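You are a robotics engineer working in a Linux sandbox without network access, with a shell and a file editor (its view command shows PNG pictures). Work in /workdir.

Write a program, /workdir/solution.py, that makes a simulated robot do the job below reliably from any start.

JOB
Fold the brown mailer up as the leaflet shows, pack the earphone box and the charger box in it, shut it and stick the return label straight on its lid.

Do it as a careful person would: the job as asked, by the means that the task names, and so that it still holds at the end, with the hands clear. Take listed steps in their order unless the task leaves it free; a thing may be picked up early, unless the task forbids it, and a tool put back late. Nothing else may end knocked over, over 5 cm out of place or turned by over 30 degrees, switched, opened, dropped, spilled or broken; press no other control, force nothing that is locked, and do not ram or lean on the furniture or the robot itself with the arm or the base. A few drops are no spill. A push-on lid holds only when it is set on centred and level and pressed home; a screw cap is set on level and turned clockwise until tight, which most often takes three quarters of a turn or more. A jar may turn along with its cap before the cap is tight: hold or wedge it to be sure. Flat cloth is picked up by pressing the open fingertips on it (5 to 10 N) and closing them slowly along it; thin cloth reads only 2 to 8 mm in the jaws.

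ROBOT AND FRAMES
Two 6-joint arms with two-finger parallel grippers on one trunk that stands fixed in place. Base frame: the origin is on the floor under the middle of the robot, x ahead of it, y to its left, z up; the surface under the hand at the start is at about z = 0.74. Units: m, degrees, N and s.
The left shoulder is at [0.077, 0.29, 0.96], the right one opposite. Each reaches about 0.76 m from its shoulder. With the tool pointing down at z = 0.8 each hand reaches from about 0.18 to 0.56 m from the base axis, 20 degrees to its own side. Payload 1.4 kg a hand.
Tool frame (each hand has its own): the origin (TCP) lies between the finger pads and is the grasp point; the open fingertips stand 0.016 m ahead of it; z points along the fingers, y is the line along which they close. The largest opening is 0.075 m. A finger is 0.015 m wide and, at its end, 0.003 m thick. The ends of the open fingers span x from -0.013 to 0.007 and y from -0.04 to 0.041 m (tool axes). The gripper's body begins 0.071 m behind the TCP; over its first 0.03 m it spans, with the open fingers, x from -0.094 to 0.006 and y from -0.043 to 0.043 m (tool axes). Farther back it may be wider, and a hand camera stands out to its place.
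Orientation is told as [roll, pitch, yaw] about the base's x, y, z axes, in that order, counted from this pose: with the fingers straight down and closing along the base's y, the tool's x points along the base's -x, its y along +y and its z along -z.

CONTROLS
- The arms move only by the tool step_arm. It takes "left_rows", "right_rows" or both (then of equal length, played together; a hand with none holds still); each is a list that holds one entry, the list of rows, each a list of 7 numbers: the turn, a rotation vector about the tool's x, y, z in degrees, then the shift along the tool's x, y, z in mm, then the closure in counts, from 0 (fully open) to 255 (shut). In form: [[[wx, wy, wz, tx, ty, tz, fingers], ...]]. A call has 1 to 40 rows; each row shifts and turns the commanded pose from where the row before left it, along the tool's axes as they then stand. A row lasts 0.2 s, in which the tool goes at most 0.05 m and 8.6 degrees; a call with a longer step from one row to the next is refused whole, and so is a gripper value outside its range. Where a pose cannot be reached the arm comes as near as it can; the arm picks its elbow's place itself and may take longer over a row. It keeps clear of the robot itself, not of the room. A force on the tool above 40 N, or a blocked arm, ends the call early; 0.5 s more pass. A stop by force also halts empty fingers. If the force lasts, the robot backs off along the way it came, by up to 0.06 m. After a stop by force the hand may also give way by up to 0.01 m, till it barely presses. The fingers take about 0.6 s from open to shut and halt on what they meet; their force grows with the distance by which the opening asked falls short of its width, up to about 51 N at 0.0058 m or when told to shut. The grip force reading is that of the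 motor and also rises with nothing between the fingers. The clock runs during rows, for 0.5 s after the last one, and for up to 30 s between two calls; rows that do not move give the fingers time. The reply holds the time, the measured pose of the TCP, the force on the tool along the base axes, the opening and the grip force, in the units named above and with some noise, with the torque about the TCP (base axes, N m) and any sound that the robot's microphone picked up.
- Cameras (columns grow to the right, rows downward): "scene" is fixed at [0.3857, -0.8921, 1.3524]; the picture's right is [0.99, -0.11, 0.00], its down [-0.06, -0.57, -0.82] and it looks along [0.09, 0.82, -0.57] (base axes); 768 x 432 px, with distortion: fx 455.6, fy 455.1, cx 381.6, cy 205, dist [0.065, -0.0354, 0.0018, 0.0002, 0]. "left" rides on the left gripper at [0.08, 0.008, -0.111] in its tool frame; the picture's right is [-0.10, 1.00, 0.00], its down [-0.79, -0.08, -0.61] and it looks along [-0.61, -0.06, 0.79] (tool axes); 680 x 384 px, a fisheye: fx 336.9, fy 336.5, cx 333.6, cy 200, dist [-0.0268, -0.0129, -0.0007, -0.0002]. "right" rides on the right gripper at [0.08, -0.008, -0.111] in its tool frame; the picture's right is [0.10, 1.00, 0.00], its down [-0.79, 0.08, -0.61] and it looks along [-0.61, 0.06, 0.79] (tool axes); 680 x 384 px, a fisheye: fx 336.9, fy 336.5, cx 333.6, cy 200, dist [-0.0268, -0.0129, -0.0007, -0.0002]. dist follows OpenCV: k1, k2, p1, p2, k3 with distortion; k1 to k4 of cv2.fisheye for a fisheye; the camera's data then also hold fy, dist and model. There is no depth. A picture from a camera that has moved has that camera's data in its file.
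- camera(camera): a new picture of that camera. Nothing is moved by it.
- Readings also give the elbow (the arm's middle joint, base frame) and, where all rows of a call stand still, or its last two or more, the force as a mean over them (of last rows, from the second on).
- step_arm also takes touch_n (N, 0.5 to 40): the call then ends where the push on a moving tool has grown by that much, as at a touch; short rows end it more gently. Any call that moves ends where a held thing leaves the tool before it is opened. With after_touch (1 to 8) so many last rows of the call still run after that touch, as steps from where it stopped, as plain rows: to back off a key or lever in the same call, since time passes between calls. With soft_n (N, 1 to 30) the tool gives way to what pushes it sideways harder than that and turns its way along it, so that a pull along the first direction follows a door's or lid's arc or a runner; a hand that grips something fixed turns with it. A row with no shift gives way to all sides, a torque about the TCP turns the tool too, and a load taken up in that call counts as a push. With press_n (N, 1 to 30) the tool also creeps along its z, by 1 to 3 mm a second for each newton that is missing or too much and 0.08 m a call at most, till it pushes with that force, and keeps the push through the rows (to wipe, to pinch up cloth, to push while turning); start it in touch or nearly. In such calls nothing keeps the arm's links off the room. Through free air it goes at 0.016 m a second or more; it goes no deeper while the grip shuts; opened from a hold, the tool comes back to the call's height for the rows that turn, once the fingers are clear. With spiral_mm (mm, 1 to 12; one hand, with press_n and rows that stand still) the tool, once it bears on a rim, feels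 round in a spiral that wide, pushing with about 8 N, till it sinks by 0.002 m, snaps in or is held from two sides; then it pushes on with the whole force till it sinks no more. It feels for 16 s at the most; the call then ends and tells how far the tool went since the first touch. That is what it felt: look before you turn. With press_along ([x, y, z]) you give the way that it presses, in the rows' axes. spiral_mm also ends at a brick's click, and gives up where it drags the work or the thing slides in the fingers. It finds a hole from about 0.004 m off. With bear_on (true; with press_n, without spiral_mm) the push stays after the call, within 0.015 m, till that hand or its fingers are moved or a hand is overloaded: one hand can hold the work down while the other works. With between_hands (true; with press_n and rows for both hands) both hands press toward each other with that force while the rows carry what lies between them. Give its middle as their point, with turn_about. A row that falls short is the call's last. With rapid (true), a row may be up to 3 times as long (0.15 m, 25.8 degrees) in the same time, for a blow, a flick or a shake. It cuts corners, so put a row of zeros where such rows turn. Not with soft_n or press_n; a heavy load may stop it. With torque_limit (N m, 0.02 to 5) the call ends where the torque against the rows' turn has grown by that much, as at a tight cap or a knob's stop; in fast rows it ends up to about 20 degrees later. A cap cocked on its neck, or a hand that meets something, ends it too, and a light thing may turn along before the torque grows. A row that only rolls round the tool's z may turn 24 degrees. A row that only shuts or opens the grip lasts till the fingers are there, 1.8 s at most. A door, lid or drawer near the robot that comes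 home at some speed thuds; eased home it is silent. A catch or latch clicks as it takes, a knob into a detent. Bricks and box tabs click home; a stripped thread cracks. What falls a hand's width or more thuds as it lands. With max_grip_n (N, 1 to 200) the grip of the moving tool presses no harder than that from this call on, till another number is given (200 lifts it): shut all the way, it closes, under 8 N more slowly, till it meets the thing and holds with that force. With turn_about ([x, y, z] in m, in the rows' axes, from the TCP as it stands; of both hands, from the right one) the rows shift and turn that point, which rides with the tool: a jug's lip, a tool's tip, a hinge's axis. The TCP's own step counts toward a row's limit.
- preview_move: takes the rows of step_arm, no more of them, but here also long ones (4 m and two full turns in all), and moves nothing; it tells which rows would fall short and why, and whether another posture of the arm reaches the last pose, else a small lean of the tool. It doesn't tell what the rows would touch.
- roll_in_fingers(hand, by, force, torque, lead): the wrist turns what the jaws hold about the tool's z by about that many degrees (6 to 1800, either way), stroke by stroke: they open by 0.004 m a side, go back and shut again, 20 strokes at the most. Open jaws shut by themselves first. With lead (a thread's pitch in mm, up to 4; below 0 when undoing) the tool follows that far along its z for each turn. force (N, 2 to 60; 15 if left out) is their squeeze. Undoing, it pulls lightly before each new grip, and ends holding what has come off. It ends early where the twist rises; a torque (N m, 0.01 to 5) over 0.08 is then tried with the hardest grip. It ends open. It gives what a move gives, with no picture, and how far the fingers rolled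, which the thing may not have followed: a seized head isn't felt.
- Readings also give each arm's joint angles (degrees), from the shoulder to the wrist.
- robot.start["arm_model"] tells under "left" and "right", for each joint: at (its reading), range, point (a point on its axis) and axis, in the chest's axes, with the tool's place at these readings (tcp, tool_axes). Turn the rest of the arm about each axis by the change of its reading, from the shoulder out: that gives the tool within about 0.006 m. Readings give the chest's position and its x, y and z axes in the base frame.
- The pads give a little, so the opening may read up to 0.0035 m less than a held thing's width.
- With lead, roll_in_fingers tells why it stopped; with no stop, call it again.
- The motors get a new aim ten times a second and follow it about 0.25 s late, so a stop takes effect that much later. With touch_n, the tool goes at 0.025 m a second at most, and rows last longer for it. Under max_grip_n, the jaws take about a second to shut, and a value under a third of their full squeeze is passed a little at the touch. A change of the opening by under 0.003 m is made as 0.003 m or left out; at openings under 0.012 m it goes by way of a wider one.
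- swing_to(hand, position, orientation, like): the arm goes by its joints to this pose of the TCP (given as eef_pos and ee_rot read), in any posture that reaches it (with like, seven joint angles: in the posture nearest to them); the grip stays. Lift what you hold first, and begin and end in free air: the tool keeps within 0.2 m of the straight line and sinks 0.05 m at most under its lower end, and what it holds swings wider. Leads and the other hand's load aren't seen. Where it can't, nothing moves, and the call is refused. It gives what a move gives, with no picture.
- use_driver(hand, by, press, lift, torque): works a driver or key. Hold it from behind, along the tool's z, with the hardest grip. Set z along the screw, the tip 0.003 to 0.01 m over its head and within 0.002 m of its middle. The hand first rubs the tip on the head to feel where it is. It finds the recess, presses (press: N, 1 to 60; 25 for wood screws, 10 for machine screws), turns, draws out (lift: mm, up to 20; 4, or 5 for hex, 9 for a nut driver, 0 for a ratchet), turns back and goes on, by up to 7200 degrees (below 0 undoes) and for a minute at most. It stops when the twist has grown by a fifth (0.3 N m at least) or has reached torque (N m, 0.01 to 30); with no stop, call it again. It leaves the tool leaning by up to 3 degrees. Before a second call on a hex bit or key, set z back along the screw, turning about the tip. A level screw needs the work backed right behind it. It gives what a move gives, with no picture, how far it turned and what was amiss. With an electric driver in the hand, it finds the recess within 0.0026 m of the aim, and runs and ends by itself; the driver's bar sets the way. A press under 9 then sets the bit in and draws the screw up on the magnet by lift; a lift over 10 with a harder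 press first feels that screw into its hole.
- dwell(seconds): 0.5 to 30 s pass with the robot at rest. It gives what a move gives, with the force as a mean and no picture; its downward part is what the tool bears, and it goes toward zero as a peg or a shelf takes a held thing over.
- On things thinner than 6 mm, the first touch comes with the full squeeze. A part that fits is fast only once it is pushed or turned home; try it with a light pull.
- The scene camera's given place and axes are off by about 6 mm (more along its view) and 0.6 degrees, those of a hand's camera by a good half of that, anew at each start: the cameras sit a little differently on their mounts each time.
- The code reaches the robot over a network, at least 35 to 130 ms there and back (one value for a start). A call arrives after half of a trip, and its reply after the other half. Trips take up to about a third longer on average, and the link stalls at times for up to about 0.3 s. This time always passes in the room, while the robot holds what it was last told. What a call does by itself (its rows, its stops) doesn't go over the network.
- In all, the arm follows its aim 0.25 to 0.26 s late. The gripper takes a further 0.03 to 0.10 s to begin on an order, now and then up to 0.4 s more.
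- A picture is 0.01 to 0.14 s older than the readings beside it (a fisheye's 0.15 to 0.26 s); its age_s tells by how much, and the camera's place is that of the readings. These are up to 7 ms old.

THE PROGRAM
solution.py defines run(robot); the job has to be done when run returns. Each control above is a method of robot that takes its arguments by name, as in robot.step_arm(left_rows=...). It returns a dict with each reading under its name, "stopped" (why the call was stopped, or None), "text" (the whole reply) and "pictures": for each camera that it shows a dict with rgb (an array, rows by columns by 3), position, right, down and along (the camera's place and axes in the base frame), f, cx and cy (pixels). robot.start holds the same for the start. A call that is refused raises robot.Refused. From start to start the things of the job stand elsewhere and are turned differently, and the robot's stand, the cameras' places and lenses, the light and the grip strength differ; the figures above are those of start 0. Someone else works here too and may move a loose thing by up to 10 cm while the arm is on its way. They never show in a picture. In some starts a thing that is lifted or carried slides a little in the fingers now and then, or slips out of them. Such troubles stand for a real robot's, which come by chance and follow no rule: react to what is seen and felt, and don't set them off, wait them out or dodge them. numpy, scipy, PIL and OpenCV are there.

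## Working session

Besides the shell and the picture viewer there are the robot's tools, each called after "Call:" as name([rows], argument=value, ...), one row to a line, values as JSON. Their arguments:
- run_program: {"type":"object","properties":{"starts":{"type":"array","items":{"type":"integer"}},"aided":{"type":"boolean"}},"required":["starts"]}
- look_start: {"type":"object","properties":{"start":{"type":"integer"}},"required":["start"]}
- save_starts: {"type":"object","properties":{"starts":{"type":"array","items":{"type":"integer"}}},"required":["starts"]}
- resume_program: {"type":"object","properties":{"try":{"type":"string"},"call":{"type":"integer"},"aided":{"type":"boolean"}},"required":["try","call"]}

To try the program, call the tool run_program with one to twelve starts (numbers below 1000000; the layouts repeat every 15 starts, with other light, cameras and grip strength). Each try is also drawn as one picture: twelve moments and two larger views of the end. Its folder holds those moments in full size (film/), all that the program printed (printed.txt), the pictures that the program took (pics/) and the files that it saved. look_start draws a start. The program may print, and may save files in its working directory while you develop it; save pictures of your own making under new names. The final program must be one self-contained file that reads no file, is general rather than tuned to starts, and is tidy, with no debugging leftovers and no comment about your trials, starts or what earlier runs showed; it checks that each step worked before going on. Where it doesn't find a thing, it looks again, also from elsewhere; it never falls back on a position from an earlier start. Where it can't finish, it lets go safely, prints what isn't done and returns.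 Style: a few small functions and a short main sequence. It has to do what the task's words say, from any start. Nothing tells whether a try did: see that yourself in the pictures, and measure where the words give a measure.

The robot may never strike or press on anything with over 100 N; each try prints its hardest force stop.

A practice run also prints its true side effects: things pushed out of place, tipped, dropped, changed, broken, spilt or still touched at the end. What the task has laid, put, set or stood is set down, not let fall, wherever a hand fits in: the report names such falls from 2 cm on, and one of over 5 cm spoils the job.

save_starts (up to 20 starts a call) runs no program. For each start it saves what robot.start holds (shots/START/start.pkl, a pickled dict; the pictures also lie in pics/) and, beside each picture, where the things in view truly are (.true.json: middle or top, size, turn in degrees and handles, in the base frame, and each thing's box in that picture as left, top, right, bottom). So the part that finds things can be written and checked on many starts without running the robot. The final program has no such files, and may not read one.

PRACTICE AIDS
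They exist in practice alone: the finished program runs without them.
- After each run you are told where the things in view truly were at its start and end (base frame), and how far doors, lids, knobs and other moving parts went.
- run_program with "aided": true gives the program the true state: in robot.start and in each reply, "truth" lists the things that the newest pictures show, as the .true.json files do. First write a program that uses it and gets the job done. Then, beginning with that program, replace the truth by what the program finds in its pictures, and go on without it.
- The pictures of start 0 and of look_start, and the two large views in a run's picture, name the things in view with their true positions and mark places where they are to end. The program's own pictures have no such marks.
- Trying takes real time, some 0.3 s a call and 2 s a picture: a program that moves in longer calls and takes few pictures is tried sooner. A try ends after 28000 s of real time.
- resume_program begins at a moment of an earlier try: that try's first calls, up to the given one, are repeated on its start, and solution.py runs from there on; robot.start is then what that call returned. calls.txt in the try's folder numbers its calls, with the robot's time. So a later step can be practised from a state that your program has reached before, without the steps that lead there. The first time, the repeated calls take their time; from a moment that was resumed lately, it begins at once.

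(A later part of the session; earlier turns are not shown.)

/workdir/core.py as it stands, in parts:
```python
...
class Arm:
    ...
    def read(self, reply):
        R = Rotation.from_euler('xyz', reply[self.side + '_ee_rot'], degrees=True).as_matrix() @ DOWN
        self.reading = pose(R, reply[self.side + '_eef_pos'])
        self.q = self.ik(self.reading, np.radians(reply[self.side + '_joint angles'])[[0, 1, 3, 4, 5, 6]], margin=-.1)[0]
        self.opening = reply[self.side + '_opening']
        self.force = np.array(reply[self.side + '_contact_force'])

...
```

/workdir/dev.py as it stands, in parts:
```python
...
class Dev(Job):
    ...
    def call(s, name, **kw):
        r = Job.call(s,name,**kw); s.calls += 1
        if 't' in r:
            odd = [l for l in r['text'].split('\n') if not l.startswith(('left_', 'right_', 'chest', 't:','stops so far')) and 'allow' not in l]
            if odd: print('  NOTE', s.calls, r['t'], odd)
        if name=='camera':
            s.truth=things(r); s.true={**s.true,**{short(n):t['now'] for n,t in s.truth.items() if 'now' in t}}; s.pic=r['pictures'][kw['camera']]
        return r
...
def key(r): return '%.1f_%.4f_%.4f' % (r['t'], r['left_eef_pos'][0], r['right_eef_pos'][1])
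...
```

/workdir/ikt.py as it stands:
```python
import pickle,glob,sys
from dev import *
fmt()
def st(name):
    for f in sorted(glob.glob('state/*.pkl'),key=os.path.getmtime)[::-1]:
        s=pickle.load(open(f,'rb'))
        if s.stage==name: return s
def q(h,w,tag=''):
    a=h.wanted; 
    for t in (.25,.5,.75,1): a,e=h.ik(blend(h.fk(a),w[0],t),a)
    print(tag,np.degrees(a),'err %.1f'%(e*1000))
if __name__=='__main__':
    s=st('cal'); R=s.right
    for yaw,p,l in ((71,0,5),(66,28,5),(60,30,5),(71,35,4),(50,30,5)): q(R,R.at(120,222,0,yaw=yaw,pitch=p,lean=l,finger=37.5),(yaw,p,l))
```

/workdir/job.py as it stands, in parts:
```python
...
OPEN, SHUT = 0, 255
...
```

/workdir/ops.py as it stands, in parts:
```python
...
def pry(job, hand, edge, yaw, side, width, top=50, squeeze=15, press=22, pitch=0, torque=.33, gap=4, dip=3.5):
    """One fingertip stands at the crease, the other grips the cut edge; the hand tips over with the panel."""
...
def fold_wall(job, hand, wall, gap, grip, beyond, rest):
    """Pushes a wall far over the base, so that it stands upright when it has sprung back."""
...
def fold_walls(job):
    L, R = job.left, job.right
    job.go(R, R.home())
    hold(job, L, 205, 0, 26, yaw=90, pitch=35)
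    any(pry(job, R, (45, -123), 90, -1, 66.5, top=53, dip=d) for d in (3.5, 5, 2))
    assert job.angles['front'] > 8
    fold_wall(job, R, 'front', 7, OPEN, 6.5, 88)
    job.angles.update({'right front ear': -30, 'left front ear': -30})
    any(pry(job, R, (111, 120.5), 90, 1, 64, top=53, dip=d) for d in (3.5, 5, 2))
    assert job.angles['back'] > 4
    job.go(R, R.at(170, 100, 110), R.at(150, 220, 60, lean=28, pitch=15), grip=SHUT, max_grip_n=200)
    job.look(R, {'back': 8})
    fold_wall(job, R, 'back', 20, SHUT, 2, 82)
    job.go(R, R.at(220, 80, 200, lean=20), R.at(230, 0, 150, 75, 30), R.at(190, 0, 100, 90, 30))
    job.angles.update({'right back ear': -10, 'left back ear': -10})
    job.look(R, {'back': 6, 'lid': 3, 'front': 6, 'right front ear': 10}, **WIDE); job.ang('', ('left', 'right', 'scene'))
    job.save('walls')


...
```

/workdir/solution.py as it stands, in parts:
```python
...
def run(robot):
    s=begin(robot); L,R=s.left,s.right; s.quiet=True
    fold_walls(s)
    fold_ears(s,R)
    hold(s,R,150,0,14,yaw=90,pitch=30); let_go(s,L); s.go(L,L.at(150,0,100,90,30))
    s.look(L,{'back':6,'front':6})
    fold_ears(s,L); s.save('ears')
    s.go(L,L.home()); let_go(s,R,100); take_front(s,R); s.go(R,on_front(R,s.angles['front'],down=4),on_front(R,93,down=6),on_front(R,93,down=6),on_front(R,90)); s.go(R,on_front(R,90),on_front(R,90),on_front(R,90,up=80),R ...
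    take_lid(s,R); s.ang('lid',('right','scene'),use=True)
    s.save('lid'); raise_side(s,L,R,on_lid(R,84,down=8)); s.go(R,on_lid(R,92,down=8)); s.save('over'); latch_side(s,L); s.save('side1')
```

```bash
cd /workdir; cat core.py job.py dev.py
```

```text
import cv2
import numpy as np
from scipy.optimize import least_squares
from scipy.spatial.transform import Rotation

TABLE = 0.74
CARD = 0.003
MM = 0.001
DOWN = np.diag([-1.0, 1.0, -1.0])
FRICTION = np.radians([.25, .68, .55, .35, .42, .36])
STIFFNESS = np.array([80, 80, 80, 10, 10, 10.])
SAG = np.radians([0, .05, .22, .45, .1, .1])


class Failed(Exception):
    pass


# ---------------------------------------------------------------- geometry

def turn(vector):
    return cv2.Rodrigues(np.asarray(vector, float))[0]


def turn_of(R):
    return Rotation.from_matrix(R[:3, :3]).as_rotvec()


def rx(deg):
    return turn([np.radians(deg), 0, 0])


def ry(deg):
    return turn([0, np.radians(deg), 0])


def rz(deg):
    return turn([0, 0, np.radians(deg)])


def pose(R=np.eye(3), p=(0, 0, 0)):
    M = np.eye(4)
    M[:3, :3], M[:3, 3] = R, p
    return M


def hinged(R, point):
    """A turn about a point that is given in mm."""
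    return pose(R, (np.eye(3) - R) @ point * MM)


def inv(M):
    return pose(M[:3, :3].T, -M[:3, :3].T @ M[:3, 3])


def apply(M, points):
    return np.asarray(points, float) @ M[:3, :3].T + M[:3, 3]


def nudge(M, six):
    return M @ pose(turn(six[3:]), six[:3])


def blend(A, B, t):
    return pose(turn(turn_of(B @ inv(A)) * t) @ A[:3, :3], A[:3, 3] + (B[:3, 3] - A[:3, 3]) * t)


def unit(v):
    v = np.asarray(v, float)
    return v / np.linalg.norm(v, axis=-1, keepdims=True)


def frame(columns):
    U, _, V = np.linalg.svd(np.array(columns, float).T)
    return U @ V


def heading(M):
    return np.degrees(np.arctan2(M[1, 0], M[0, 0]))


def wrap(deg, period=360):
    return (deg + period / 2) % period - period / 2


# ---------------------------------------------------------------- arms

class Arm:
    """Kinematics of one arm, with the calibration from read to true joint angles."""

    def __init__(self, start, side):
        model, real = start['arm_model'][side], [0, 1, 3, 4, 5, 6]
        chest = np.array(start['chest position'])
        self.side = side
        self.sign = 1 if side == 'left' else -1
        self.q0 = np.radians(model['at'])[real]
        self.range = np.radians(model['range'])[real]
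        self.points = np.array(model['point'])[real] + chest
        self.axes = unit(np.array(model['axis'])[real])
        self.tool = pose(frame(model['tool_axes']), model['tcp'] + chest)
        self.offset = np.zeros(6)
        self.grip = 0
        self.q = self.q0
        self.read(start)
        self.mount = self.given_mount = inv(self.reading) @ camera_pose(start['pictures'][side])
        self.take_up()

    def chain(self, q):
        M, axes, points = np.eye(4), [], []
        for axis, point, angle in zip(self.axes, self.points, q - self.q0):
            axes.append(M[:3, :3] @ axis)
            points.append(apply(M, point))
            R = turn(axis * angle)
            M = M @ pose(R, point - R @ point)
        return M @ self.tool, np.array(axes), np.array(points)

    def fk(self, q):
        return self.chain(q)[0]

    def ik(self, M, q, bias=0.0, margin=.025):
        """Joint angles near q for the tool pose M, and the error that is left (m); the place counts before the turn."""
        weight = np.array([1, 1, 1, .05, .05, .05])
        low, high = self.range[:, 0] + bias + margin, self.range[:, 1] + bias - margin
        q = np.clip(q, low, high)
        for _ in range(40):
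            F, axes, points = self.chain(q)
            error = np.r_[M[:3, 3] - F[:3, 3], turn_of(M @ inv(F))] * weight
            J = np.vstack([np.cross(axes, F[:3, 3] - points).T, axes.T]) * weight[:, None]
            for _ in range(2):
                step = np.linalg.solve(J.T @ J + (1e-6 + error @ error) * np.eye(6), J.T @ error)
                J[:, (q <= low) & (step < 0) | (q >= high) & (step > 0)] = 0
            if np.abs(step).max() < 5e-5:
                break
            q = np.clip(q + step * min(1, .5 / np.abs(step).max()), low, high)
        return q, np.linalg.norm(error)

    def bias(self, q):
        """True less read joint angles: the offsets, and the sag under the arm's own weight."""
        F, axes, p = self.chain(q)
        loads = [((p[1] + p[2]) / 2, 14, 2), ((p[2] + p[3]) / 2, 10, 3), (p[4], 4.5, 4), ((2 * p[5] + F[:3, 3]) / 3, 9, 6)]
        torque = sum((np.cross(at - p, [0, 0, -weight]) * axes).sum(1) * (np.arange(6) < n) for at, weight, n in loads)
        return self.offset + SAG * torque

    def read(self, reply):
        R = Rotation.from_euler('xyz', reply[self.side + '_ee_rot'], degrees=True).as_matrix() @ DOWN
        self.reading = pose(R, reply[self.side + '_eef_pos'])
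        self.q = self.ik(self.reading, np.radians(reply[self.side + '_joint angles'])[[0, 1, 3, 4, 5, 6]], margin=-.1)[0]
        self.opening = reply[self.side + '_opening']
        self.force = np.array(reply[self.side + '_contact_force'])

    def take_up(self):
        """Goes on from where the arm stands, when its commanded pose is not known."""
        self.aim, self.wanted, self.lead, self.push = self.reading, self.q, np.zeros(6), np.zeros(6)

    @property
    def now(self):
        return self.fk(self.q + self.bias(self.q))

    @property
    def goal(self):
        return self.fk(self.wanted + self.bias(self.wanted))

    def reaches(self, M, margin=.06):
        return self.ik(M, self.wanted, self.offset, margin)[1] < 2e-4

    def advance(self, M, push):
        """The step of the command that takes the tool to the true pose M, pushing with that force.

        Each joint is led by its friction."""
        bias = self.bias(self.wanted)
        q, self.shortfall = self.ik(M, self.wanted + bias, bias)
        q = q - bias
        self.lead = np.clip(self.lead + 4 * (q - self.wanted), -FRICTION, FRICTION)
        F, axes, points = self.chain(q)
        load = (np.cross(axes, apply(F, (0, 0, .016)) - points) @ push[:3] + axes @ push[3:]) / STIFFNESS
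        aim = self.fk(np.clip(q + self.lead + load, self.range[:, 0] + .01, self.range[:, 1] - .01))
        step = inv(self.aim) @ aim
        self.aim, self.wanted, self.push = aim, q, push
        return step

    def rows(self, step, parts):
        poses = [blend(np.eye(4), step, i / parts) for i in range(parts + 1)]
        steps = [inv(A) @ B for A, B in zip(poses, poses[1:])]
        return [[*np.degrees(turn_of(S)).tolist(), *(S[:3, 3] / MM).tolist(), self.grip] for S in steps]


# ---------------------------------------------------------------- cameras

def camera_pose(picture):
    return pose(frame([picture['right'], picture['down'], picture['along']]), picture['position'])


def project(picture, camera, points):
    x, y, z = apply(inv(camera), np.atleast_2d(points)).T
    k = picture['dist']
    if picture['model'] == 'fisheye':
        r = np.hypot(x, y) + 1e-12
        angle = np.arctan2(r, z)
        a2 = np.minimum(angle, 1.4) ** 2
        scale = angle * (1 + a2 * (k[0] + a2 * (k[1] + a2 * (k[2] + a2 * k[3])))) / r
        x, y = x * scale, y * scale
    else:
        x, y = x / np.maximum(z, 1e-3), y / np.maximum(z, 1e-3)
        r2 = np.minimum(x * x + y * y, 1.5)
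        scale = 1 + r2 * (k[0] + r2 * (k[1] + r2 * k[4]))
        x, y = (x * scale + 2 * k[2] * x * y + k[3] * (r2 + 2 * x * x),
                y * scale + 2 * k[3] * x * y + k[2] * (r2 + 2 * y * y))
    return np.c_[picture['f'] * x + picture['cx'], picture['fy'] * y + picture['cy']]


def rays(picture, camera, pixels):
    K = np.array([[picture['f'], 0, picture['cx']], [0, picture['fy'], picture['cy']], [0, 0, 1]])
    undo = cv2.fisheye.undistortPoints if picture['model'] == 'fisheye' else cv2.undistortPoints
    xy = undo(np.asarray(pixels, float).reshape(-1, 1, 2), K, np.array(picture['dist'], float)).reshape(-1, 2)
    return unit(np.c_[xy, np.ones(len(xy))] @ camera[:3, :3].T)


def on_level(picture, camera, pixels, z):
    v = rays(picture, camera, pixels)
    return camera[:3, 3] + v * ((z - camera[2, 3]) / v[:, 2:])


def sample(image, pixels):
    pixels = pixels.astype(np.float32)
    return cv2.remap(image, pixels[..., 0], pixels[..., 1], cv2.INTER_LINEAR, borderValue=(np.nan,) * 3)


def mount_shift(picture, arm):
    """How far the hand camera sits from its given place, from where the two fingertips show."""
    grey, zoom, tips = cv2.GaussianBlur(picture['rgb'].astype(np.float32).mean(2), (0, 0), .5), 6, []
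    for side in (-1, 1):
        u, v = project(picture, arm.given_mount, [.0065, side * (arm.opening / 2 + MM), .015])[0].astype(int) - (35, 30)
        patch = cv2.resize(grey[v:v + 70, u:u + 70], None, fx=zoom, fy=zoom, interpolation=cv2.INTER_CUBIC)
        dark = patch < (np.percentile(patch, 3) + np.median(patch)) / 2
        _, labels, stats, _ = cv2.connectedComponentsWithStats(dark.astype(np.uint8))
        rows, columns = np.nonzero(labels == 1 + stats[1:, 4].argmax())
        top = np.array([columns[rows < rows.min() + 3 * zoom].mean(), rows.min()])
        tips.append((top + .5) / zoom - .5 + (u, v))
    a, b = rays(picture, arm.given_mount, tips)
    depth = np.linalg.lstsq(np.c_[-a, b], [0, arm.opening + 3.2 * MM, 0], rcond=None)[0]
    return (.0065, 0, .015) - arm.given_mount[:3, 3] - (a * depth[0] + b * depth[1]) / 2
from model import *

NATURAL = rz(90) @ DOWN
OPEN, SHUT = 0, 255


class Hand(Arm):
    """An arm that works at the mailer. In the places given to it, +X is the mailer's side that is its own."""

    def __init__(self, start, side):
        super().__init__(start, side)
        self.flip = np.diag([-self.sign, 1, 1.])
        self.box, self.shifts = np.eye(4), []

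    def at(self, x, y, z, yaw=0, pitch=0, lean=0, finger=0, push=(0, 0, 0), twist=(0, 0, 0), roll=0, spin=0, box=None):
        """A waypoint: a fingertip at (x, y, z) mm, the wrist pitched toward the camera and leaning outward."""
        R = rx(roll) @ rz(yaw) @ ry(lean) @ rx(pitch) @ rz(spin) @ NATURAL
        p = (np.array([x, y, z]) - R @ (6.5, -finger, 16)) * MM
        torque = np.cross(R @ (6.5, -finger, 0) * MM, push) + twist
        box = self.box if box is None else box
        M, B = pose(self.flip @ R @ np.diag([1, -self.sign, 1]), self.flip @ p), box[:3, :3] @ self.flip
        return box @ M, np.r_[B @ push, -self.sign * B @ torque]

    def over(self, place, z, push=(0, 0, 0), pitch=0):
        """A waypoint z mm over a place on the table, with the tool tilted as far as the reach asks."""
        x, y = place[:2] - self.points[0, :2]
        pitch = max(pitch, np.interp(np.hypot(x, y), [.3, .45, .66], [0, 15, 45]))
        box = pose(rz(np.degrees(np.arctan2(y, x)) - 90), (*place[:2], TABLE))
        return self.at(0, 0, z, pitch=pitch, push=self.flip @ box[:3, :3].T @ push, box=box)

    def tip(self, finger=0, M=None):
        M = self.now if M is None else M
        return self.flip @ apply(inv(self.box) @ M, (.0065, self.sign * finger * MM, .016)) / MM

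    def route(self, waypoints, speed, spin):
        steps, (A, a) = [], (self.goal, self.push)
        for B, b in waypoints:
            count = int(np.ceil(max(np.linalg.norm(B[:3, 3] - A[:3, 3]) / MM / speed, np.linalg.norm(b - a) / 4,
                                    np.degrees(np.linalg.norm(turn_of(B @ inv(A)))) / spin, 1)))
            steps += [(blend(A, B, t), a + (b - a) * t) for t in np.arange(1, count + 1) / count]
            A, a = B, b
        return steps

    def home(self):
        return pose(ry(-10) @ DOWN, (.31, .33 * self.sign, .97)), np.zeros(6)

    def stay(self):
        return self.goal, self.push

    def raised(self, waypoint, by):
        return pose(p=(0, 0, by * MM)) @ waypoint[0], np.zeros(6)

    def shifted(self, x, y, z):
        return pose(p=self.box[:3, :3] @ self.flip @ (x, y, z) * MM) @ self.goal, np.zeros(6)


def counts(opening):
    return int(round(SHUT * (1 - min(opening, 75) / 75)))


def arc(angle):
    """The unit vectors along and across a panel that is folded by this angle: (outward, up) each."""
    c, s = np.cos(np.radians(angle)), np.sin(np.radians(angle))
    return np.array([c, s]), np.array([-s, c])


class Job:
    def __init__(self, robot):
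        self.robot = robot
        self.left, self.right = Hand(robot.start, 'left'), Hand(robot.start, 'right')
        self.angles, self.sightings, self.box = {}, [], np.eye(4)

    def call(self, name, **arguments):
        reply = getattr(self.robot, name)(**arguments)
        if 't' in reply:
            self.reply = reply
            self.left.read(reply)
            self.right.read(reply)
        return reply

    def move(self, paths, speed=30, spin=5., **options):
        """Takes each hand along its waypoints, together; tells whether they got through."""
        steps = {hand: hand.route(waypoints, speed, spin) for hand, waypoints in paths.items()}
        rows, self.worst = {hand: [] for hand in paths}, 0
        for i in range(max(map(len, steps.values()))):
            moves = {hand: hand.advance(*path[min(i, len(path) - 1)]) for hand, path in steps.items()}
            parts = 1 + int(max(max(np.linalg.norm(S[:3, 3]) / .048, np.linalg.norm(turn_of(S)) / .145) for S in moves.values()))
            for hand, S in moves.items():
                rows[hand] += hand.rows(S, parts)
                self.worst = max(self.worst, hand.shortfall)
        if self.worst > .03:
            raise Failed('a place is out of reach')
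        for first in range(0, max(map(len, rows.values())), 40):
            reply = self.call('step_arm', **{hand.side + '_rows': [r[first:first + 40]] for hand, r in rows.items()}, **options)
            if reply['stopped']:
                for hand in (self.left, self.right):
                    hand.take_up()
                raise Failed('a move was stopped')

    def go(self, hand, *waypoints, grip=None, **options):
        if grip is not None:
            hand.grip = grip
        return self.move({hand: waypoints}, **options)

    def picture(self, name):
        return self.call('camera', camera=name)['pictures'][name]

    def view(self, hand):
        self.go(hand, hand.stay())
        return self.picture(hand.side), hand.now @ hand.mount

    def place(self, box):
        """Takes the mailer to lie there, and carries over what each hand had found of its own error."""
        for hand in (self.left, self.right):
            hand.box = box @ inv(self.box) @ hand.box
        self.box = box

    def look(self, hand, loose=None, slide=(2, 1), reaches=(16, 10, 6, 4, 4)):
        """Finds the mailer anew, as this hand has to reach for it, and measures the loose creases."""
        picture, camera = self.view(hand)
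        seen, slid, angles, count, share = track(picture, inv(self.box) @ camera, self.angles, loose or {}, (3, .8), slide, reaches)
        if count < 40 or share < .28:
            return False
        self.place(self.box @ slid)
        R, tip = self.box[:3, :3], apply(hand.now, (0, 0, .016))
        hand.box = pose(R, tip - R @ apply(seen @ inv(camera), tip))
        self.angles = angles
        return True

    def sight(self, hand):
        """Notes where the hand's camera is over the flat blank, for the calibration."""
        picture, camera = self.view(hand)
        seen, _, _, count, _ = track(picture, inv(self.box) @ camera, {}, {}, (20, 4), (1, 1), (40, 30, 30, 20, 12, 8, 5, 4, 4))
        hand.shifts.append(mount_shift(picture, hand))
        if count > 80:
            self.sightings.append((hand, hand.q + hand.bias(hand.q) - hand.offset, seen))
        return count

    def calibrate(self):
        """Fits both arms' joint offsets, their cameras' mounts and the blank's place to the sightings."""
        hands = (self.left, self.right)
        mounts = [pose(p=np.median(hand.shifts or [(0, 0, 0)], 0)) @ hand.given_mount for hand in hands]

        def miss(x):
            box, out = nudge(self.box, (x[24], x[25], 0, 0, 0, x[26])), []
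            for hand, q, seen in self.sightings:
                i = hands.index(hand)
                E = inv(box @ seen) @ hand.fk(q + x[12 * i:12 * i + 6]) @ nudge(mounts[i], x[12 * i + 6:12 * i + 12])
                out += [*(apply(E, (0, 0, .15)) - (0, 0, .15)) / MM, *np.degrees(turn_of(E)) * 3]
            return np.r_[out, x / np.r_[([.04] * 6 + [.0005] * 3 + [.005] * 3) * 2, .01, .01, .02]]

        fit = least_squares(miss, np.r_[self.left.offset, np.zeros(6), self.right.offset, np.zeros(9)], loss='soft_l1', f_scale=2, x_scale=.01, ftol=1e-3)
        for i, hand in enumerate(hands):
            hand.offset, hand.mount = fit.x[12 * i:12 * i + 6], nudge(mounts[i], fit.x[12 * i + 6:12 * i + 12])
        self.box = self.left.box = self.right.box = nudge(self.box, (fit.x[24], fit.x[25], 0, 0, 0, fit.x[26]))
        return fit.fun[:-27].reshape(-1, 6)
# development helpers (never part of the final program)
import pickle, os, time, glob
from job import *
import job, model
def fmt(): np.set_printoptions(precision=1, suppress=True, linewidth=170)
def things(r): return {t['name']: t for t in r.get('truth', [])}
NAMES={'front wall':'front','back wall':'back','lid':'lid','tuck flap':'flap'}
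def short(n):
    n=n.replace('brown mailer ','')
    return NAMES.get(n) or n.replace(' wall top',' top').replace(' wall','').replace('lid wing','wing')
class Dev(Job):
    calls=0; true={}; quiet=False
    def call(s, name, **kw):
        r = Job.call(s,name,**kw); s.calls += 1
        if 't' in r:
            odd = [l for l in r['text'].split('\n') if not l.startswith(('left_', 'right_', 'chest', 't:','stops so far')) and 'allow' not in l]
            if odd: print('  NOTE', s.calls, r['t'], odd)
        if name=='camera':
            s.truth=things(r); s.true={**s.true,**{short(n):t['now'] for n,t in s.truth.items() if 'now' in t}}; s.pic=r['pictures'][kw['camera']]
        return r
    def move(s,paths,**kw):
        s.worst=0; ok=Job.move(s,paths,**kw)
        if s.worst>.001: print('  IK SHORT',s.calls,round(s.worst*1000,1),[(h.side,np.degrees(h.wanted)) for h in paths])
        return ok
    def look(s,hand,loose=None,**kw):
        old=hand.tip(); ok=Job.look(s,hand,loose,**kw)
        o,px,n,f,r=track.info
        print('look',s.calls,hand.side,ok,(f&(abs(r)<1)).sum(),'%.2f'%track.share,'moved',hand.tip()-old,'box',s.box[:2,3]*1000,'%.1f'%heading(s.box),' '.join('%s %.0f(%.0f%s)'%(k,s.angles.get(k,0),s.true.get(k,-99),'' if k in map(short,s.truth) else '?') for k in loose or {}))
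        import tt; cv2.imwrite('look_%03d.jpg'%s.calls,tt.draw(s.pic,inv(hand.box)@hand.now@hand.mount,s.angles))
        return ok
    def check(s,paths,tag=''):
        import copy; rows={}; n=max(map(len,paths.values()))
        for h,w in paths.items():
            g=copy.copy(h); w=list(w)+[w[-1]]*(n-len(w)); rows[h.side+'_rows']=[[g.rows(g.advance(*x),1)[0] for x in w]]
        try: t=s.robot.preview_move(**rows)['text']
        except Exception as e: t=str(e)
        s.calls+=1; print('check',tag,t[:300].replace('\n',' | '))
    def tell(s, hand, tag='', finger=0):
        if s.quiet: return
        print('%-8s' % tag, s.calls, hand.side[0], 'tip', hand.tip(finger), 'goal', hand.tip(finger,hand.goal), 'F', hand.flip@hand.box[:3, :3].T @ hand.force, 'op %.1f' % (hand.opening * 1000))
    def ang(s, tag='', cams=('scene',), use=False):
        T = {}
        for c in cams: s.picture(c); T.update(s.truth)
        m = T.get('brown mailer', {}); fresh={short(n) for n in T}
        old=getattr(s,'shown',{}); at=(m.get('centre'), m.get('yaw'), m.get('tilt')); print('  ANG', tag, s.calls, at if at!=old.get('at') else '', ' '.join('%s=%.0f' % (n.replace('right ','R').replace('left ','L'), a) for n, a in sorted(s.true.items()) if n in fresh and abs(a-old.get(n,0)) > 1.5)); s.shown={**old,'at':at,**{n:a for n,a in s.true.items() if n in fresh and abs(a-old.get(n,0))>1.5}}
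        if use: s.angles.update({n:a for n,a in s.true.items() if n in fresh})
        return T
    def save(s, name):
        r = s.call('dwell', seconds=.5); robot = s.robot; s.robot = None; s.stage = name; s.pic=None
        pickle.dump(s, open('/workdir/state/%s.pkl' % key(r), 'wb')); s.robot = robot
        print('CHECKPOINT', name, 'call', s.calls, 't', r['t'])
def key(r): return '%.1f_%.4f_%.4f' % (r['t'], r['left_eef_pos'][0], r['right_eef_pos'][1])
def begin(robot,cls=Dev):
    import tt; fmt()
    if robot.start['t'] == 0: return cls(robot)
    me = np.array(key(robot.start).split('_'), float)
    f = min(glob.glob('/workdir/state/*.pkl'), key=lambda f: np.abs((np.array(f.split('/')[-1][:-4].split('_'), float) - me) * [.01, 1, 1]).sum())
    print('resume', f, me); s = pickle.load(open(f, 'rb')); s.robot = robot; s.left.read(robot.start); s.right.read(robot.start); s.reply=robot.start
    return s
Z3=np.zeros(6)
VIEWS=[(70,-20,140,0,20,10),(10,-10,70,-20,25,0),(130,20,60,0,15,-20),(150,0,60,0,0,35),(130,130,80,0,25,30),(110,60,55,90,0,0),(50,-30,55,90,20,25),(150,0,60,90,35,0),(90,40,130,90,60,0),(120,0,120,45,10,0)]
def survey(s,views=VIEWS):
    L,R=s.left,s.right
    for h,o in ((R,L),(L,R)):
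        s.go(o,o.home(),speed=45,spin=8)
        for i,v in enumerate(views):
            if not h.reaches(h.at(*v)[0]): print('-',end=' '); continue
            s.go(h,h.at(*v),speed=45,spin=8); n=s.sight(h); print(n,end=' ')
            if i==0: s.calibrate()
    r=s.calibrate(); print('res',np.abs(r).max(0),s.box[:2,3]*1000,heading(s.box))
    for h in (L,R): print(np.degrees(h.offset),np.median(h.shifts,0)*1000,np.std(h.shifts,0)*1000)
def aided_setup(s):
    m = things(s.robot.start)['brown mailer']; s.place(pose(rz(m['yaw']), [*m['centre'][:2], TABLE])); survey(s)
```

```bash
cd /workdir; cat model.py clear.py; cat p.sh mont.py
```

```text
from core import *

# ---------------------------------------------------------------- the mailer
# Its frame: X to the right, Y from the front wall to the lid, Z up from the table; lengths in mm.


def both_halves(half):
    return half + [(-x, y) for x, y in half[::-1] if x]


def make_panels():
    """Each panel of the flat blank: its parent, the way it extends, its crease's place, its outline."""
    panels = {
        'base': (None, (0, 0), 0, both_halves([(93.3, -56.5), (93.3, 56.5)])),
        'front': ('base', (0, -1), 56.5, both_halves([(0, -112.5), (7, -115.5), (10, -123), (90, -123), (90, -56.5)])),
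        'back': ('base', (0, 1), 56.5, both_halves([(90, 56.5), (90, 123.5)])),
        'lid': ('back', (0, 1), 123.5, both_halves([(82.5, 123.5), (82.5, 233.5)])),
        'flap': ('lid', (0, 1), 233.5, both_halves([(77, 233.5), (77, 275), (74, 285), (67, 292), (57, 294.5)]))}
    ear = [(90, 59.5), (138, 59.5), (141, 62.5), (141, 105.5), (116, 120), (90, 120.5)]
    inner = [(167.1, 53.5), (230.5, 50.7), (230.5, 40), (233.5, 39), (233.5, 21), (230.5, 20)]
    for side, sign in (('right', 1), ('left', -1)):
        for name, parent, crease, outline in (
                ('front ear', 'front', 90, [(x, -y) for x, y in ear]),
                ('back ear', 'back', 90, ear),
                ('outer', 'base', 93.3, [(93.3, -58), (160.3, -57.7), (160.3, 57.7), (93.3, 58)]),
                ('top', side + ' outer', 160.3, [(160.3, -53.5), (167.1, -53.5), (167.1, 53.5), (160.3, 53.5)]),
                ('inner', side + ' top', 167.1, inner + [(x, -y) for x, y in inner[::-1]]),
                ('wing', 'lid', 82.3, [(82.3, 127), (102, 133.3), (122, 150), (139, 173), (139, 206), (82.3, 226)])):
            panels[side + ' ' + name] = (parent, (sign, 0), crease, [(sign * x, y) for x, y in outline])
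    return panels


def make_rim():
    """Points along all outlines: the panel's number, the point, and the outline's direction there."""
    owner, points, along = [], [], []
    for number, (*_, outline) in enumerate(PANELS.values()):
        for a, b in zip(np.array(outline), np.roll(outline, -1, 0)):
            count = int(np.ceil(np.linalg.norm(b - a) / 5))
            for t in (np.arange(count) + .5) / count:
                owner.append(number)
                points.append([*(a + (b - a) * t) * MM, 0])
                along.append([*unit(b - a), 0])
    return np.array(owner), np.array(points), np.array(along)


PANELS = make_panels()
OWNER, RIM, ALONG = make_rim()


def fold(angles):
    """Where each panel goes when the creases stand at these angles."""
    places = {}
    for name, (parent, way, crease, _) in PANELS.items():
        R = turn(np.radians(angles.get(name, 0)) * np.array([way[1], -way[0], 0]))
        point = np.array([way[0] * crease * MM, way[1] * crease * MM, CARD / 2])
        places[name] = places.get(parent, np.eye(4)) @ pose(R, point - R @ point)
    return places


def carry(angles, owner, points):
    M = np.array(list(fold(angles).values()))[owner]
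    return np.einsum('nij,nj->ni', M[:, :3, :3], points) + M[:, :3, 3]


def silhouette(picture, camera, angles):
    """The rim points that bound the mailer in the picture: owners, flat points, pixels and outward normals."""
    owner, points = np.r_[OWNER, OWNER], np.r_[RIM, RIM + (0, 0, CARD)]
    pixels = project(picture, camera, carry(angles, owner, points))
    ahead = project(picture, camera, carry(angles, owner, points + np.r_[ALONG, ALONG] * MM))
    normals = unit(ahead - pixels + 1e-9)[:, ::-1] * (1, -1)
    zoom = 2
    mask = np.zeros(np.array(picture['rgb'].shape[:2]) * zoom, np.uint8)
    for number in range(len(PANELS)):
        low, high = np.rint(pixels[owner == number] * zoom * 8).clip(-1e5, 1e5).astype(np.int32).reshape(2, -1, 2)
        for polygon in (low, high, (low + high) // 2):
            cv2.fillPoly(mask, [polygon], 1, shift=3)
        for a, b in zip(low, high):
            cv2.line(mask, a, b, 1, 1, shift=3)
    mask = cv2.morphologyEx(mask, cv2.MORPH_CLOSE, np.ones((9, 9))).astype(np.float32)
    across = sample(mask, (pixels[:, None] + normals[:, None] * np.array([-4, -1.2, 1.2, 4])[:, None]) * zoom)
    normals *= np.where(across[:, :1] > across[:, 3:], 1, -1)
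    keep = (np.minimum(across[:, :2].sum(1), across[:, 2:].sum(1)) < .3) & (np.abs(across[:, 0] - across[:, 3]) > .9)
    keep &= ((pixels - np.roll(pixels, len(RIM), 0)) * normals).sum(1) >= 0
    return owner[keep], points[keep], pixels[keep], normals[keep]


def colours(picture):
    """How brown each pixel is, and how bright."""
    rgb = cv2.GaussianBlur(picture['rgb'].astype(np.float32), (0, 0), .7)
    return (rgb[..., 0] - rgb[..., 2]) / (rgb.sum(2) + 15), rgb.mean(2)


def card_edges(brown, bright, pixels, normals, reach):
    """How far along each normal the card ends, and whether such an end was found."""
    steps = np.arange(-reach - 3, reach + 3.01, .5)
    line = pixels[:, None] + normals[:, None] * steps[:, None]
    w, v = sample(brown, line), sample(bright, line)
    drop = np.nan_to_num(w[:, 4:-8] - w[:, 8:-4]) * (v[:, 12:] > .5 * v[:, :-12]) * (w[:, :-12] > .04) * (w[:, 12:] < .03)
    i, k = np.arange(len(pixels)), drop.argmax(1).clip(1, drop.shape[1] - 2)
    a, b, c = drop[i, k - 1], drop[i, k], drop[i, k + 1]
    return steps[6:-6][k] + .25 * (a - c) / np.minimum(a - 2 * b + c, -1e-6), (b > .04) & (b >= np.maximum(a, c))


def track(picture, camera, angles, loose, sway, slide, reaches):
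    """Fits the card's edges in the picture, given the camera's pose in the mailer's frame.

    The camera may be off by sway (mm, degrees), the mailer may have slid on the table by slide (mm, degrees)
    and the loose creases may be off by so many degrees. Gives the camera's pose, the mailer's slide,
    the creases' angles, and the number of edge points that fit."""
    brown, bright = colours(picture)
    spread = np.r_[[sway[0] * MM] * 3, [np.radians(sway[1])] * 3, [slide[0] * MM] * 2, np.radians([slide[1], *loose.values()])]
    x, count, share = np.zeros(len(spread)), 0, 0

    def state(x):
        slid = pose(turn((0, 0, x[8])), (x[6], x[7], 0))
        turned = {name: angles.get(name, 0) + np.degrees(a) for name, a in zip(loose, x[9:])}
        return inv(slid) @ nudge(camera, x[:6]), slid, {**angles, **turned}

    for reach in reaches:
        owner, points, pixels, normals = silhouette(picture, *state(x)[::2])
        if len(owner) < 20:
            break
        shift, found = card_edges(brown, bright, pixels, normals, reach)
        target = pixels + normals * shift[:, None]

        def miss(x):
            C, _, A = state(x)
            return ((project(picture, C, carry(A, owner, points)) - target) * normals).sum(1)

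        J = (np.array([miss(x + 1e-5 * e) for e in np.eye(len(x))]) - miss(x)).T / 1e-5
        prior = np.diag((max(1.5, reach / 2) / spread) ** 2)
        for _ in range(4):
            r = miss(x)
            weight = found / (1 + (r / max(.7, reach / 5)) ** 2)
            x = x - np.linalg.solve(J.T @ (J * weight[:, None]) + prior, J.T @ (weight * r) + prior @ x)
        count = int((found & (np.abs(miss(x)) < 1)).sum())
        share = count / max(1, np.isfinite(sample(brown, pixels[:, None])).sum())
        track.info = owner, pixels, normals, found, miss(x)
    track.share = share
    return (*state(x), count, share)
# offline clearance model of the hand against the mailer (dev only)
from ikt import *
from scipy.spatial import cKDTree
def cloud(op):
    P=[]
    for z in np.arange(16,-67.1,-3):
        x0=np.interp(-z,[-16,10,31,45,50],[-6,-30,-50,-75,-100]); t=np.interp(-z,[-16,10,31,50],[3,8,16,24])
        for x in np.linspace(x0,6.5,int((6.5-x0)/4)+2):
            tt=t*np.interp(x,[x0,max(x0+1,-20)],[min(1,6/t) if z>-48 else 1,1])
            for s in (-1,1): P+=[(x,s*(op/2),z),(x,s*(op/2+tt/2),z),(x,s*(op/2+tt),z)]
    for x in np.arange(-94,7,5):
        for y in np.arange(-42,43,6): P+=[(x,y,-67),(x,y,-84)]
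    for z in np.arange(-84,-200,-6):
        for a in np.arange(0,6.28,.2): P.append((-44+30*np.cos(a),30*np.sin(a),z))
    for x in range(-15,62,4): P+=[(x,y,z) for y in (-8,8) for z in(-107,-115)]
    for a in np.arange(0,6.28,.4): P+=[(72+15*np.cos(a),y,-111+15*np.sin(a)) for y in (-20,-7,7,20)]
    return np.array(P)*MM
def sdist(P,outline):
    o=np.array(outline,float); a,b=o,np.roll(o,-1,0); d=b-a; q=P[:,None,:2]-a
    t=((q*d).sum(2)/((d*d).sum(1)+1e-9)).clip(0,1); e=np.linalg.norm(q-t[...,None]*d,axis=2).min(1)
    c=((a[:,1]>P[:,1:2])!=(b[:,1]>P[:,1:2]))&(P[:,:1]<a[:,0]+(P[:,1:2]-a[:,1])*d[:,0]/(d[:,1]+1e-9))
    e[c.sum(1)%2==1]=0
    return np.hypot(e,P[:,2]-1.5)-1.5
def clearance(h,w,angles,op=0,limit=8,skip=(),other=None):
    a=h.q
    for t in (.25,.5,.75,1): a,e=h.ik(blend(h.fk(h.q),w[0],t),a,h.offset,.04)
    F,ax,pt=h.chain(a); I=inv(F); c=apply(I,(0,0,0))*0+(-.044,0,-.186); d=unit(I[:3,:3]@ax[4]); d=d*np.sign(d@(I[:3,:3]@(F[:3,3]-pt[3]))); e1=unit(np.cross(d,(0,0,1)))
    motor=[c+d*l+.03*(np.cos(t)*e1+np.sin(t)*np.array([0,0,1])) for l in np.arange(-.07,.096,.008) for t in np.arange(0,6.28,.25)]
    C=np.r_[cloud(op),motor]; W=apply(inv(h.box)@w[0],C); out=[]
    for n,M in fold(angles).items():
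        if n in skip: continue
        d=sdist(apply(inv(M),W)/MM,PANELS[n][3]); i=d.argmin()
        if d[i]<limit:
            j=np.where(d<max(d[i],0)+.5)[0]; j=j[C[j,2].argmin()]
            out.append('%s %.0f@z%.0f[t%.0f,%.0f]'%(n.replace('right ','R').replace('left ','L'),d[i],W[j,2]/MM,C[j,0]/MM,C[j,2]/MM))
    far=C[:,2]<-.03
    if W[far,2].min()<.012: out.append('TABLE %.0f'%(W[far,2].min()/MM))
    if other is not None:
        d=cKDTree(apply(other[0][0],cloud(other[1]))).query(apply(w[0],C))[0].min()/MM
        if d<40: out.append('HAND %.0f'%d)
    return ('q%s '%np.degrees(a).round().astype(int))+('SHORT %.0f '%(e*1000) if e>3e-4 else '')+'; '.join(out)
def fresh(xc=.385,yc=-.13,yaw=-90):
    class Rb: start=pickle.load(open('shots/8/start.pkl','rb'))
    s=Job(Rb); s.place(pose(rz(yaw),(xc,yc,TABLE))); return s,s.left,s.right
def pushed(h,ws,name,A,a=0,op=0,n=2,skip=(),**kw):
    """plays waypoints; the named panel gives way"""
    out=[]; C=cloud(op)
    for k,(w0,w1) in enumerate(zip(ws,ws[1:])):
        for j,t in enumerate(np.linspace(0,1,8*n+1)[1:]):
            M=blend(w0[0],w1[0],t); W=apply(inv(h.box)@M,C)
            while a<185:
                P=apply(inv(fold({**A,name:a})[name]),W)/MM; d=sdist(P,PANELS[name][3])
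                if d.min()>=0: break
                c=P[d<=0].mean(0); a+=1; out=c
            if j%8==7: print('%.1f'%(k+t),h.tip(0,M),'a=%d'%a,np.abs(out[:2]) if len(out) else '',clearance(h,(M,),{**A,name:a},op,skip=[name,*skip],**kw))
#!/bin/bash
cat $(ls -d /workdir/runs/$1* | tail -1)/printed.txt
import sys,cv2,numpy as np,glob
# usage: mont.py run cols scale [patterns...]
run=sorted(glob.glob('/workdir/runs/'+sys.argv[1]+'*'))[-1]; cols=int(sys.argv[2]); sc=float(sys.argv[3]); ims=[]
for pat in sys.argv[4:]:
    crop=None
    if ':' in pat: pat,c=pat.split(':'); crop=list(map(int,c.split(',')))
    sl=slice(None)
    if '@' in pat: pat,c=pat.split('@'); sl=slice(*[int(x) if x else None for x in c.split('~')])
    for f in sorted(glob.glob(run+'/'+('' if '/' in pat else 'pics/')+pat+'.png'))[sl]:
        im=cv2.imread(f)
        if crop: im=im[crop[1]:crop[3],crop[0]:crop[2]]
        im=cv2.resize((255*(im/255.)**.7).astype(np.uint8),None,fx=sc,fy=sc,interpolation=cv2.INTER_CUBIC if sc>1 else cv2.INTER_AREA)
        cv2.putText(im,f.split('/')[-1][:-4],(3,14),0,.5,(0,255,255),1); ims.append(im)
H=max(i.shape[0] for i in ims); W=max(i.shape[1] for i in ims)
ims=[np.pad(i,((0,H-i.shape[0]),(0,W-i.shape[1]),(0,0))) for i in ims]
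while len(ims)%cols: ims.append(np.zeros_like(ims[0]))
cv2.imwrite('/workdir/pics/a.png',np.vstack([np.hstack(ims[i:i+cols]) for i in range(0,len(ims),cols)]))
```

```bash
cd /workdir; ./p.sh 053; ls runs/053*/pics runs/053*/film; tail -30 runs/053*/calls.txt
```

```text
resume /workdir/state/96.7_0.3560_-0.3187.pkl [96.7  0.4 -0.3]
look 93 left True 304 0.85 moved [-1.1 -0.3 -0. ] box [ 368.6 -191.2] -90.2 
look 97 right True 142 0.58 moved [ 2.7 -0.2 -0.4] box [ 368.6 -190.7] -90.2 
look 100 right True 119 0.54 moved [ 1.9 -0.6 -0.7] box [ 368.7 -190. ] -90.4 
  ANG top 106 ([0.358, -0.194, 0.741], -91.0, 0) front=50
pry 0.0595
  ANG set 110 ([0.358, -0.194, 0.742], -91.0, 0) front=16
sunk 13 0.0 [-4.1 -0.8 12.3]
  ANG  113 ([0.362, -0.195, 0.741], -90.0, 0) front=142 Lfront ear=-9 Rfront ear=-9
sunk 16 1.2837730001221588 [-3.6 -1.4 16.2]
  ANG  115  front=144 Lfront ear=-15 Rfront ear=-15
sunk 19 2.0199125467447745 [-3.6 -0.9 19.4]
  ANG  117  front=147 Lfront ear=-21 Rfront ear=-21
sunk 22 2.706448263447164 [-3.7 -0.8 21.9]
  ANG  119  front=149 Lfront ear=-27 Rfront ear=-27
sunk 25 3.277786189931488 [-3.  -1.4 24. ]
  ANG  121  front=151 Lfront ear=-32 Rfront ear=-32
sunk 28 4.245436219035518 [-2.8 -1.8 26.9]
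  ANG  123  front=153 Lfront ear=-41 Rfront ear=-41
sunk 31 6.861064587791652 [-2.  -1.3 26.3]
  ANG  125  front=157 Lfront ear=-55 Rfront ear=-55
  ANG  128  Lfront ear=-58 Rfront ear=-58
look 132 right True 116 0.30 moved [-6.  -3.4  0.8] box [ 369.7 -191.1] -89.6 
look 135 right True 122 0.35 moved [ 0.3 -0.3  0.3] box [ 370.4 -192. ] -89.4 
  NOTE 140 168.2 ['stopped in row 10 (right hand): the arm was blocked (hand on something outside); the commanded pose is now the measured one']
Traceback (most recent call last):
  File "solution.py", line 6, in run
    fold_walls(s)
    ~~~~~~~~~~^^^
  File "/workdir/ops.py", line 113, in fold_walls
    any(pry(job, R, (111, 120.5), 90, 1, 64, top=53, dip=d) for d in (3.5, 5, 2))
    ~~~^^^^^^^^^^^^^^^^^^^^^^^^^^^^^^^^^^^^^^^^^^^^^^^^^^^^^^^^^^^^^^^^^^^^^^^^^^
  File "/workdir/ops.py", line 113, in <genexpr>
    any(pry(job, R, (111, 120.5), 90, 1, 64, top=53, dip=d) for d in (3.5, 5, 2))
        ~~~^^^^^^^^^^^^^^^^^^^^^^^^^^^^^^^^^^^^^^^^^^^^^^^^
  File "/workdir/ops.py", line 36, in pry
    job.go(hand, *[at(0, a, down=press, twist=torque * min(1, a / 15)) for a in range(5, top + 1, 5)], spin=6)
    ~~~~~~^^^^^^^^^^^^^^^^^^^^^^^^^^^^^^^^^^^^^^^^^^^^^^^^^^^^^^^^^^^^^^^^^^^^^^^^^^^^^^^^^^^^^^^^^^^^^^^^^^^^
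  File "/workdir/job.py", line 103, in go
    return self.move({hand: waypoints}, **options)
           ~~~~~~~~~^^^^^^^^^^^^^^^^^^^^^^^^^^^^^^
  File "/workdir/dev.py", line 22, in move
    s.worst=0; ok=Job.move(s,paths,**kw)
                  ~~~~~~~~^^^^^^^^^^^^^^
  File "/workdir/job.py", line 98, in move
    raise Failed('a move was stopped')
core.Failed: a move was stopped
runs/053_start8/film:
00_96s.png
01_101s.png
02_110s.png
03_117s.png
04_125s.png
05_133s.png
06_133s.png
07_140s.png
08_146s.png
09_155s.png
10_165s.png
11_168s.png

runs/053_start8/pics:
114_left.json
114_left.png
119_right.json
119_right.png
122_right.json
122_right.png
130_right.json
130_right.png
134_right.json
134_right.png
138_left.json
138_left.png
141_left.json
141_left.png
143_left.json
143_left.png
145_left.json
145_left.png
147_left.json
147_left.png
149_left.json
149_left.png
151_left.json
151_left.png
152_left.json
152_left.png
153_right.json
153_right.png
154_scene.json
154_scene.png
158_right.json
158_right.png
162_right.json
162_right.png
111 133.0 s step_arm
112 139.3 s step_arm
113 139.3 s camera
114 140.3 s step_arm
115 140.3 s camera
116 141.3 s step_arm
117 141.4 s camera
118 142.3 s step_arm
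119 142.4 s camera
120 143.3 s step_arm
121 143.4 s camera
122 144.4 s step_arm
123 144.4 s camera
124 145.4 s step_arm
125 145.4 s camera
126 145.5 s camera
127 145.6 s camera
128 145.6 s camera
129 150.1 s step_arm
130 152.4 s step_arm
131 153.2 s step_arm
132 153.2 s camera
133 154.5 s step_arm
134 155.3 s step_arm
135 155.4 s camera
136 156.8 s step_arm
137 157.8 s step_arm
138 159.3 s step_arm
139 165.1 s step_arm
140 168.2 s step_arm
```

```bash
cd /workdir; ls runs/053*/; python mont.py 053 2 1 film/10* film/11* 158_right 162_right 2>&1; python mont.py 053 2 1 'film/10*' 'film/11*' 158_right 162_right
```

```text
calls.txt
film
film.png
look_093.jpg
look_097.jpg
look_100.jpg
look_132.jpg
look_135.jpg
pics
printed.txt
solution.py
```

View /workdir/pics/a.png

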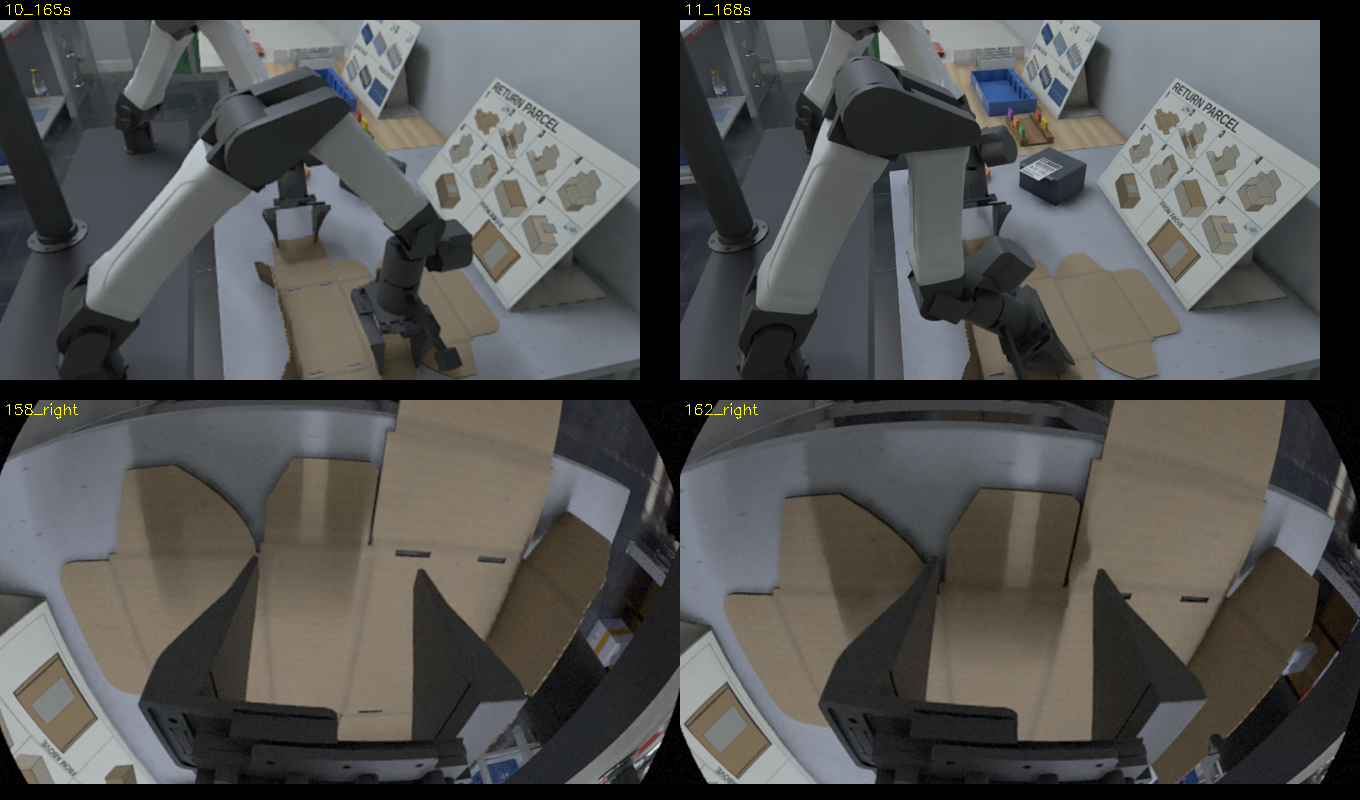

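```bash
cd /workdir; python - <<'E'
import re
d=open('dev.py').read()
d=d.replace("""        if s.worst>.001: print('  IK SHORT',s.calls,round(s.worst*1000,1),[(h.side,np.degrees(h.wanted)) for h in paths])
        return ok""","""        if s.worst>.001: print('  IK SHORT',s.calls,round(s.worst*1000,1),[(h.side,np.degrees(h.wanted)) for h in paths])
        s.dump(); return ok
    def dump(s):
        robot,pic,r=s.robot,getattr(s,'pic',None),s.reply; s.robot=s.pic=s.reply=None
        pickle.dump(s, open('/workdir/state/%s.pkl' % key(r), 'wb')); s.robot,s.pic,s.reply=robot,pic,r""")
d=d.replace("""        r = s.call('dwell', seconds=.5); robot = s.robot; s.robot = None; s.stage = name; s.pic=None
        pickle.dump(s, open('/workdir/state/%s.pkl' % key(r), 'wb')); s.robot = robot
""","""        r = s.call('dwell', seconds=.5); s.stage = name; s.dump()
""")
open('dev.py','w').write(d)
o=open('ops.py').read()
o=o.replace("""    any(pry(job, R, (45, -123), 90, -1, 66.5, top=53, dip=d) for d in (3.5, 5, 2))
    assert job.angles['front'] > 8
    fold_wall(job, R, 'front', 7, OPEN, 6.5, 88)
    job.angles.update({'right front ear': -30, 'left front ear': -30})
    any(pry(job, R, (111, 120.5), 90, 1, 64, top=53, dip=d) for d in (3.5, 5, 2))
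    assert job.angles['back'] > 4
""","""    any(pry(job, R, (111, 120.5), 90, 1, 64, top=53, dip=d) for d in (3.5, 5, 2))
    assert job.angles['back'] > 4
    any(pry(job, R, (45, -123), 90, -1, 66.5, top=53, dip=d) for d in (3.5, 5, 2))
    assert job.angles['front'] > 8
    fold_wall(job, R, 'front', 7, OPEN, 6.5, 80)
    job.angles.update({'right front ear': -35, 'left front ear': -35})
""")
open('ops.py','w').write(o)
E
sed -i 's/s.quiet=True/s.quiet=False/' solution.py; cat solution.py | head -5
```

```text
import sys; sys.path.insert(0,'/workdir')
from dev import *
from ops import *
def run(robot):
    s=begin(robot); L,R=s.left,s.right; s.quiet=False
```

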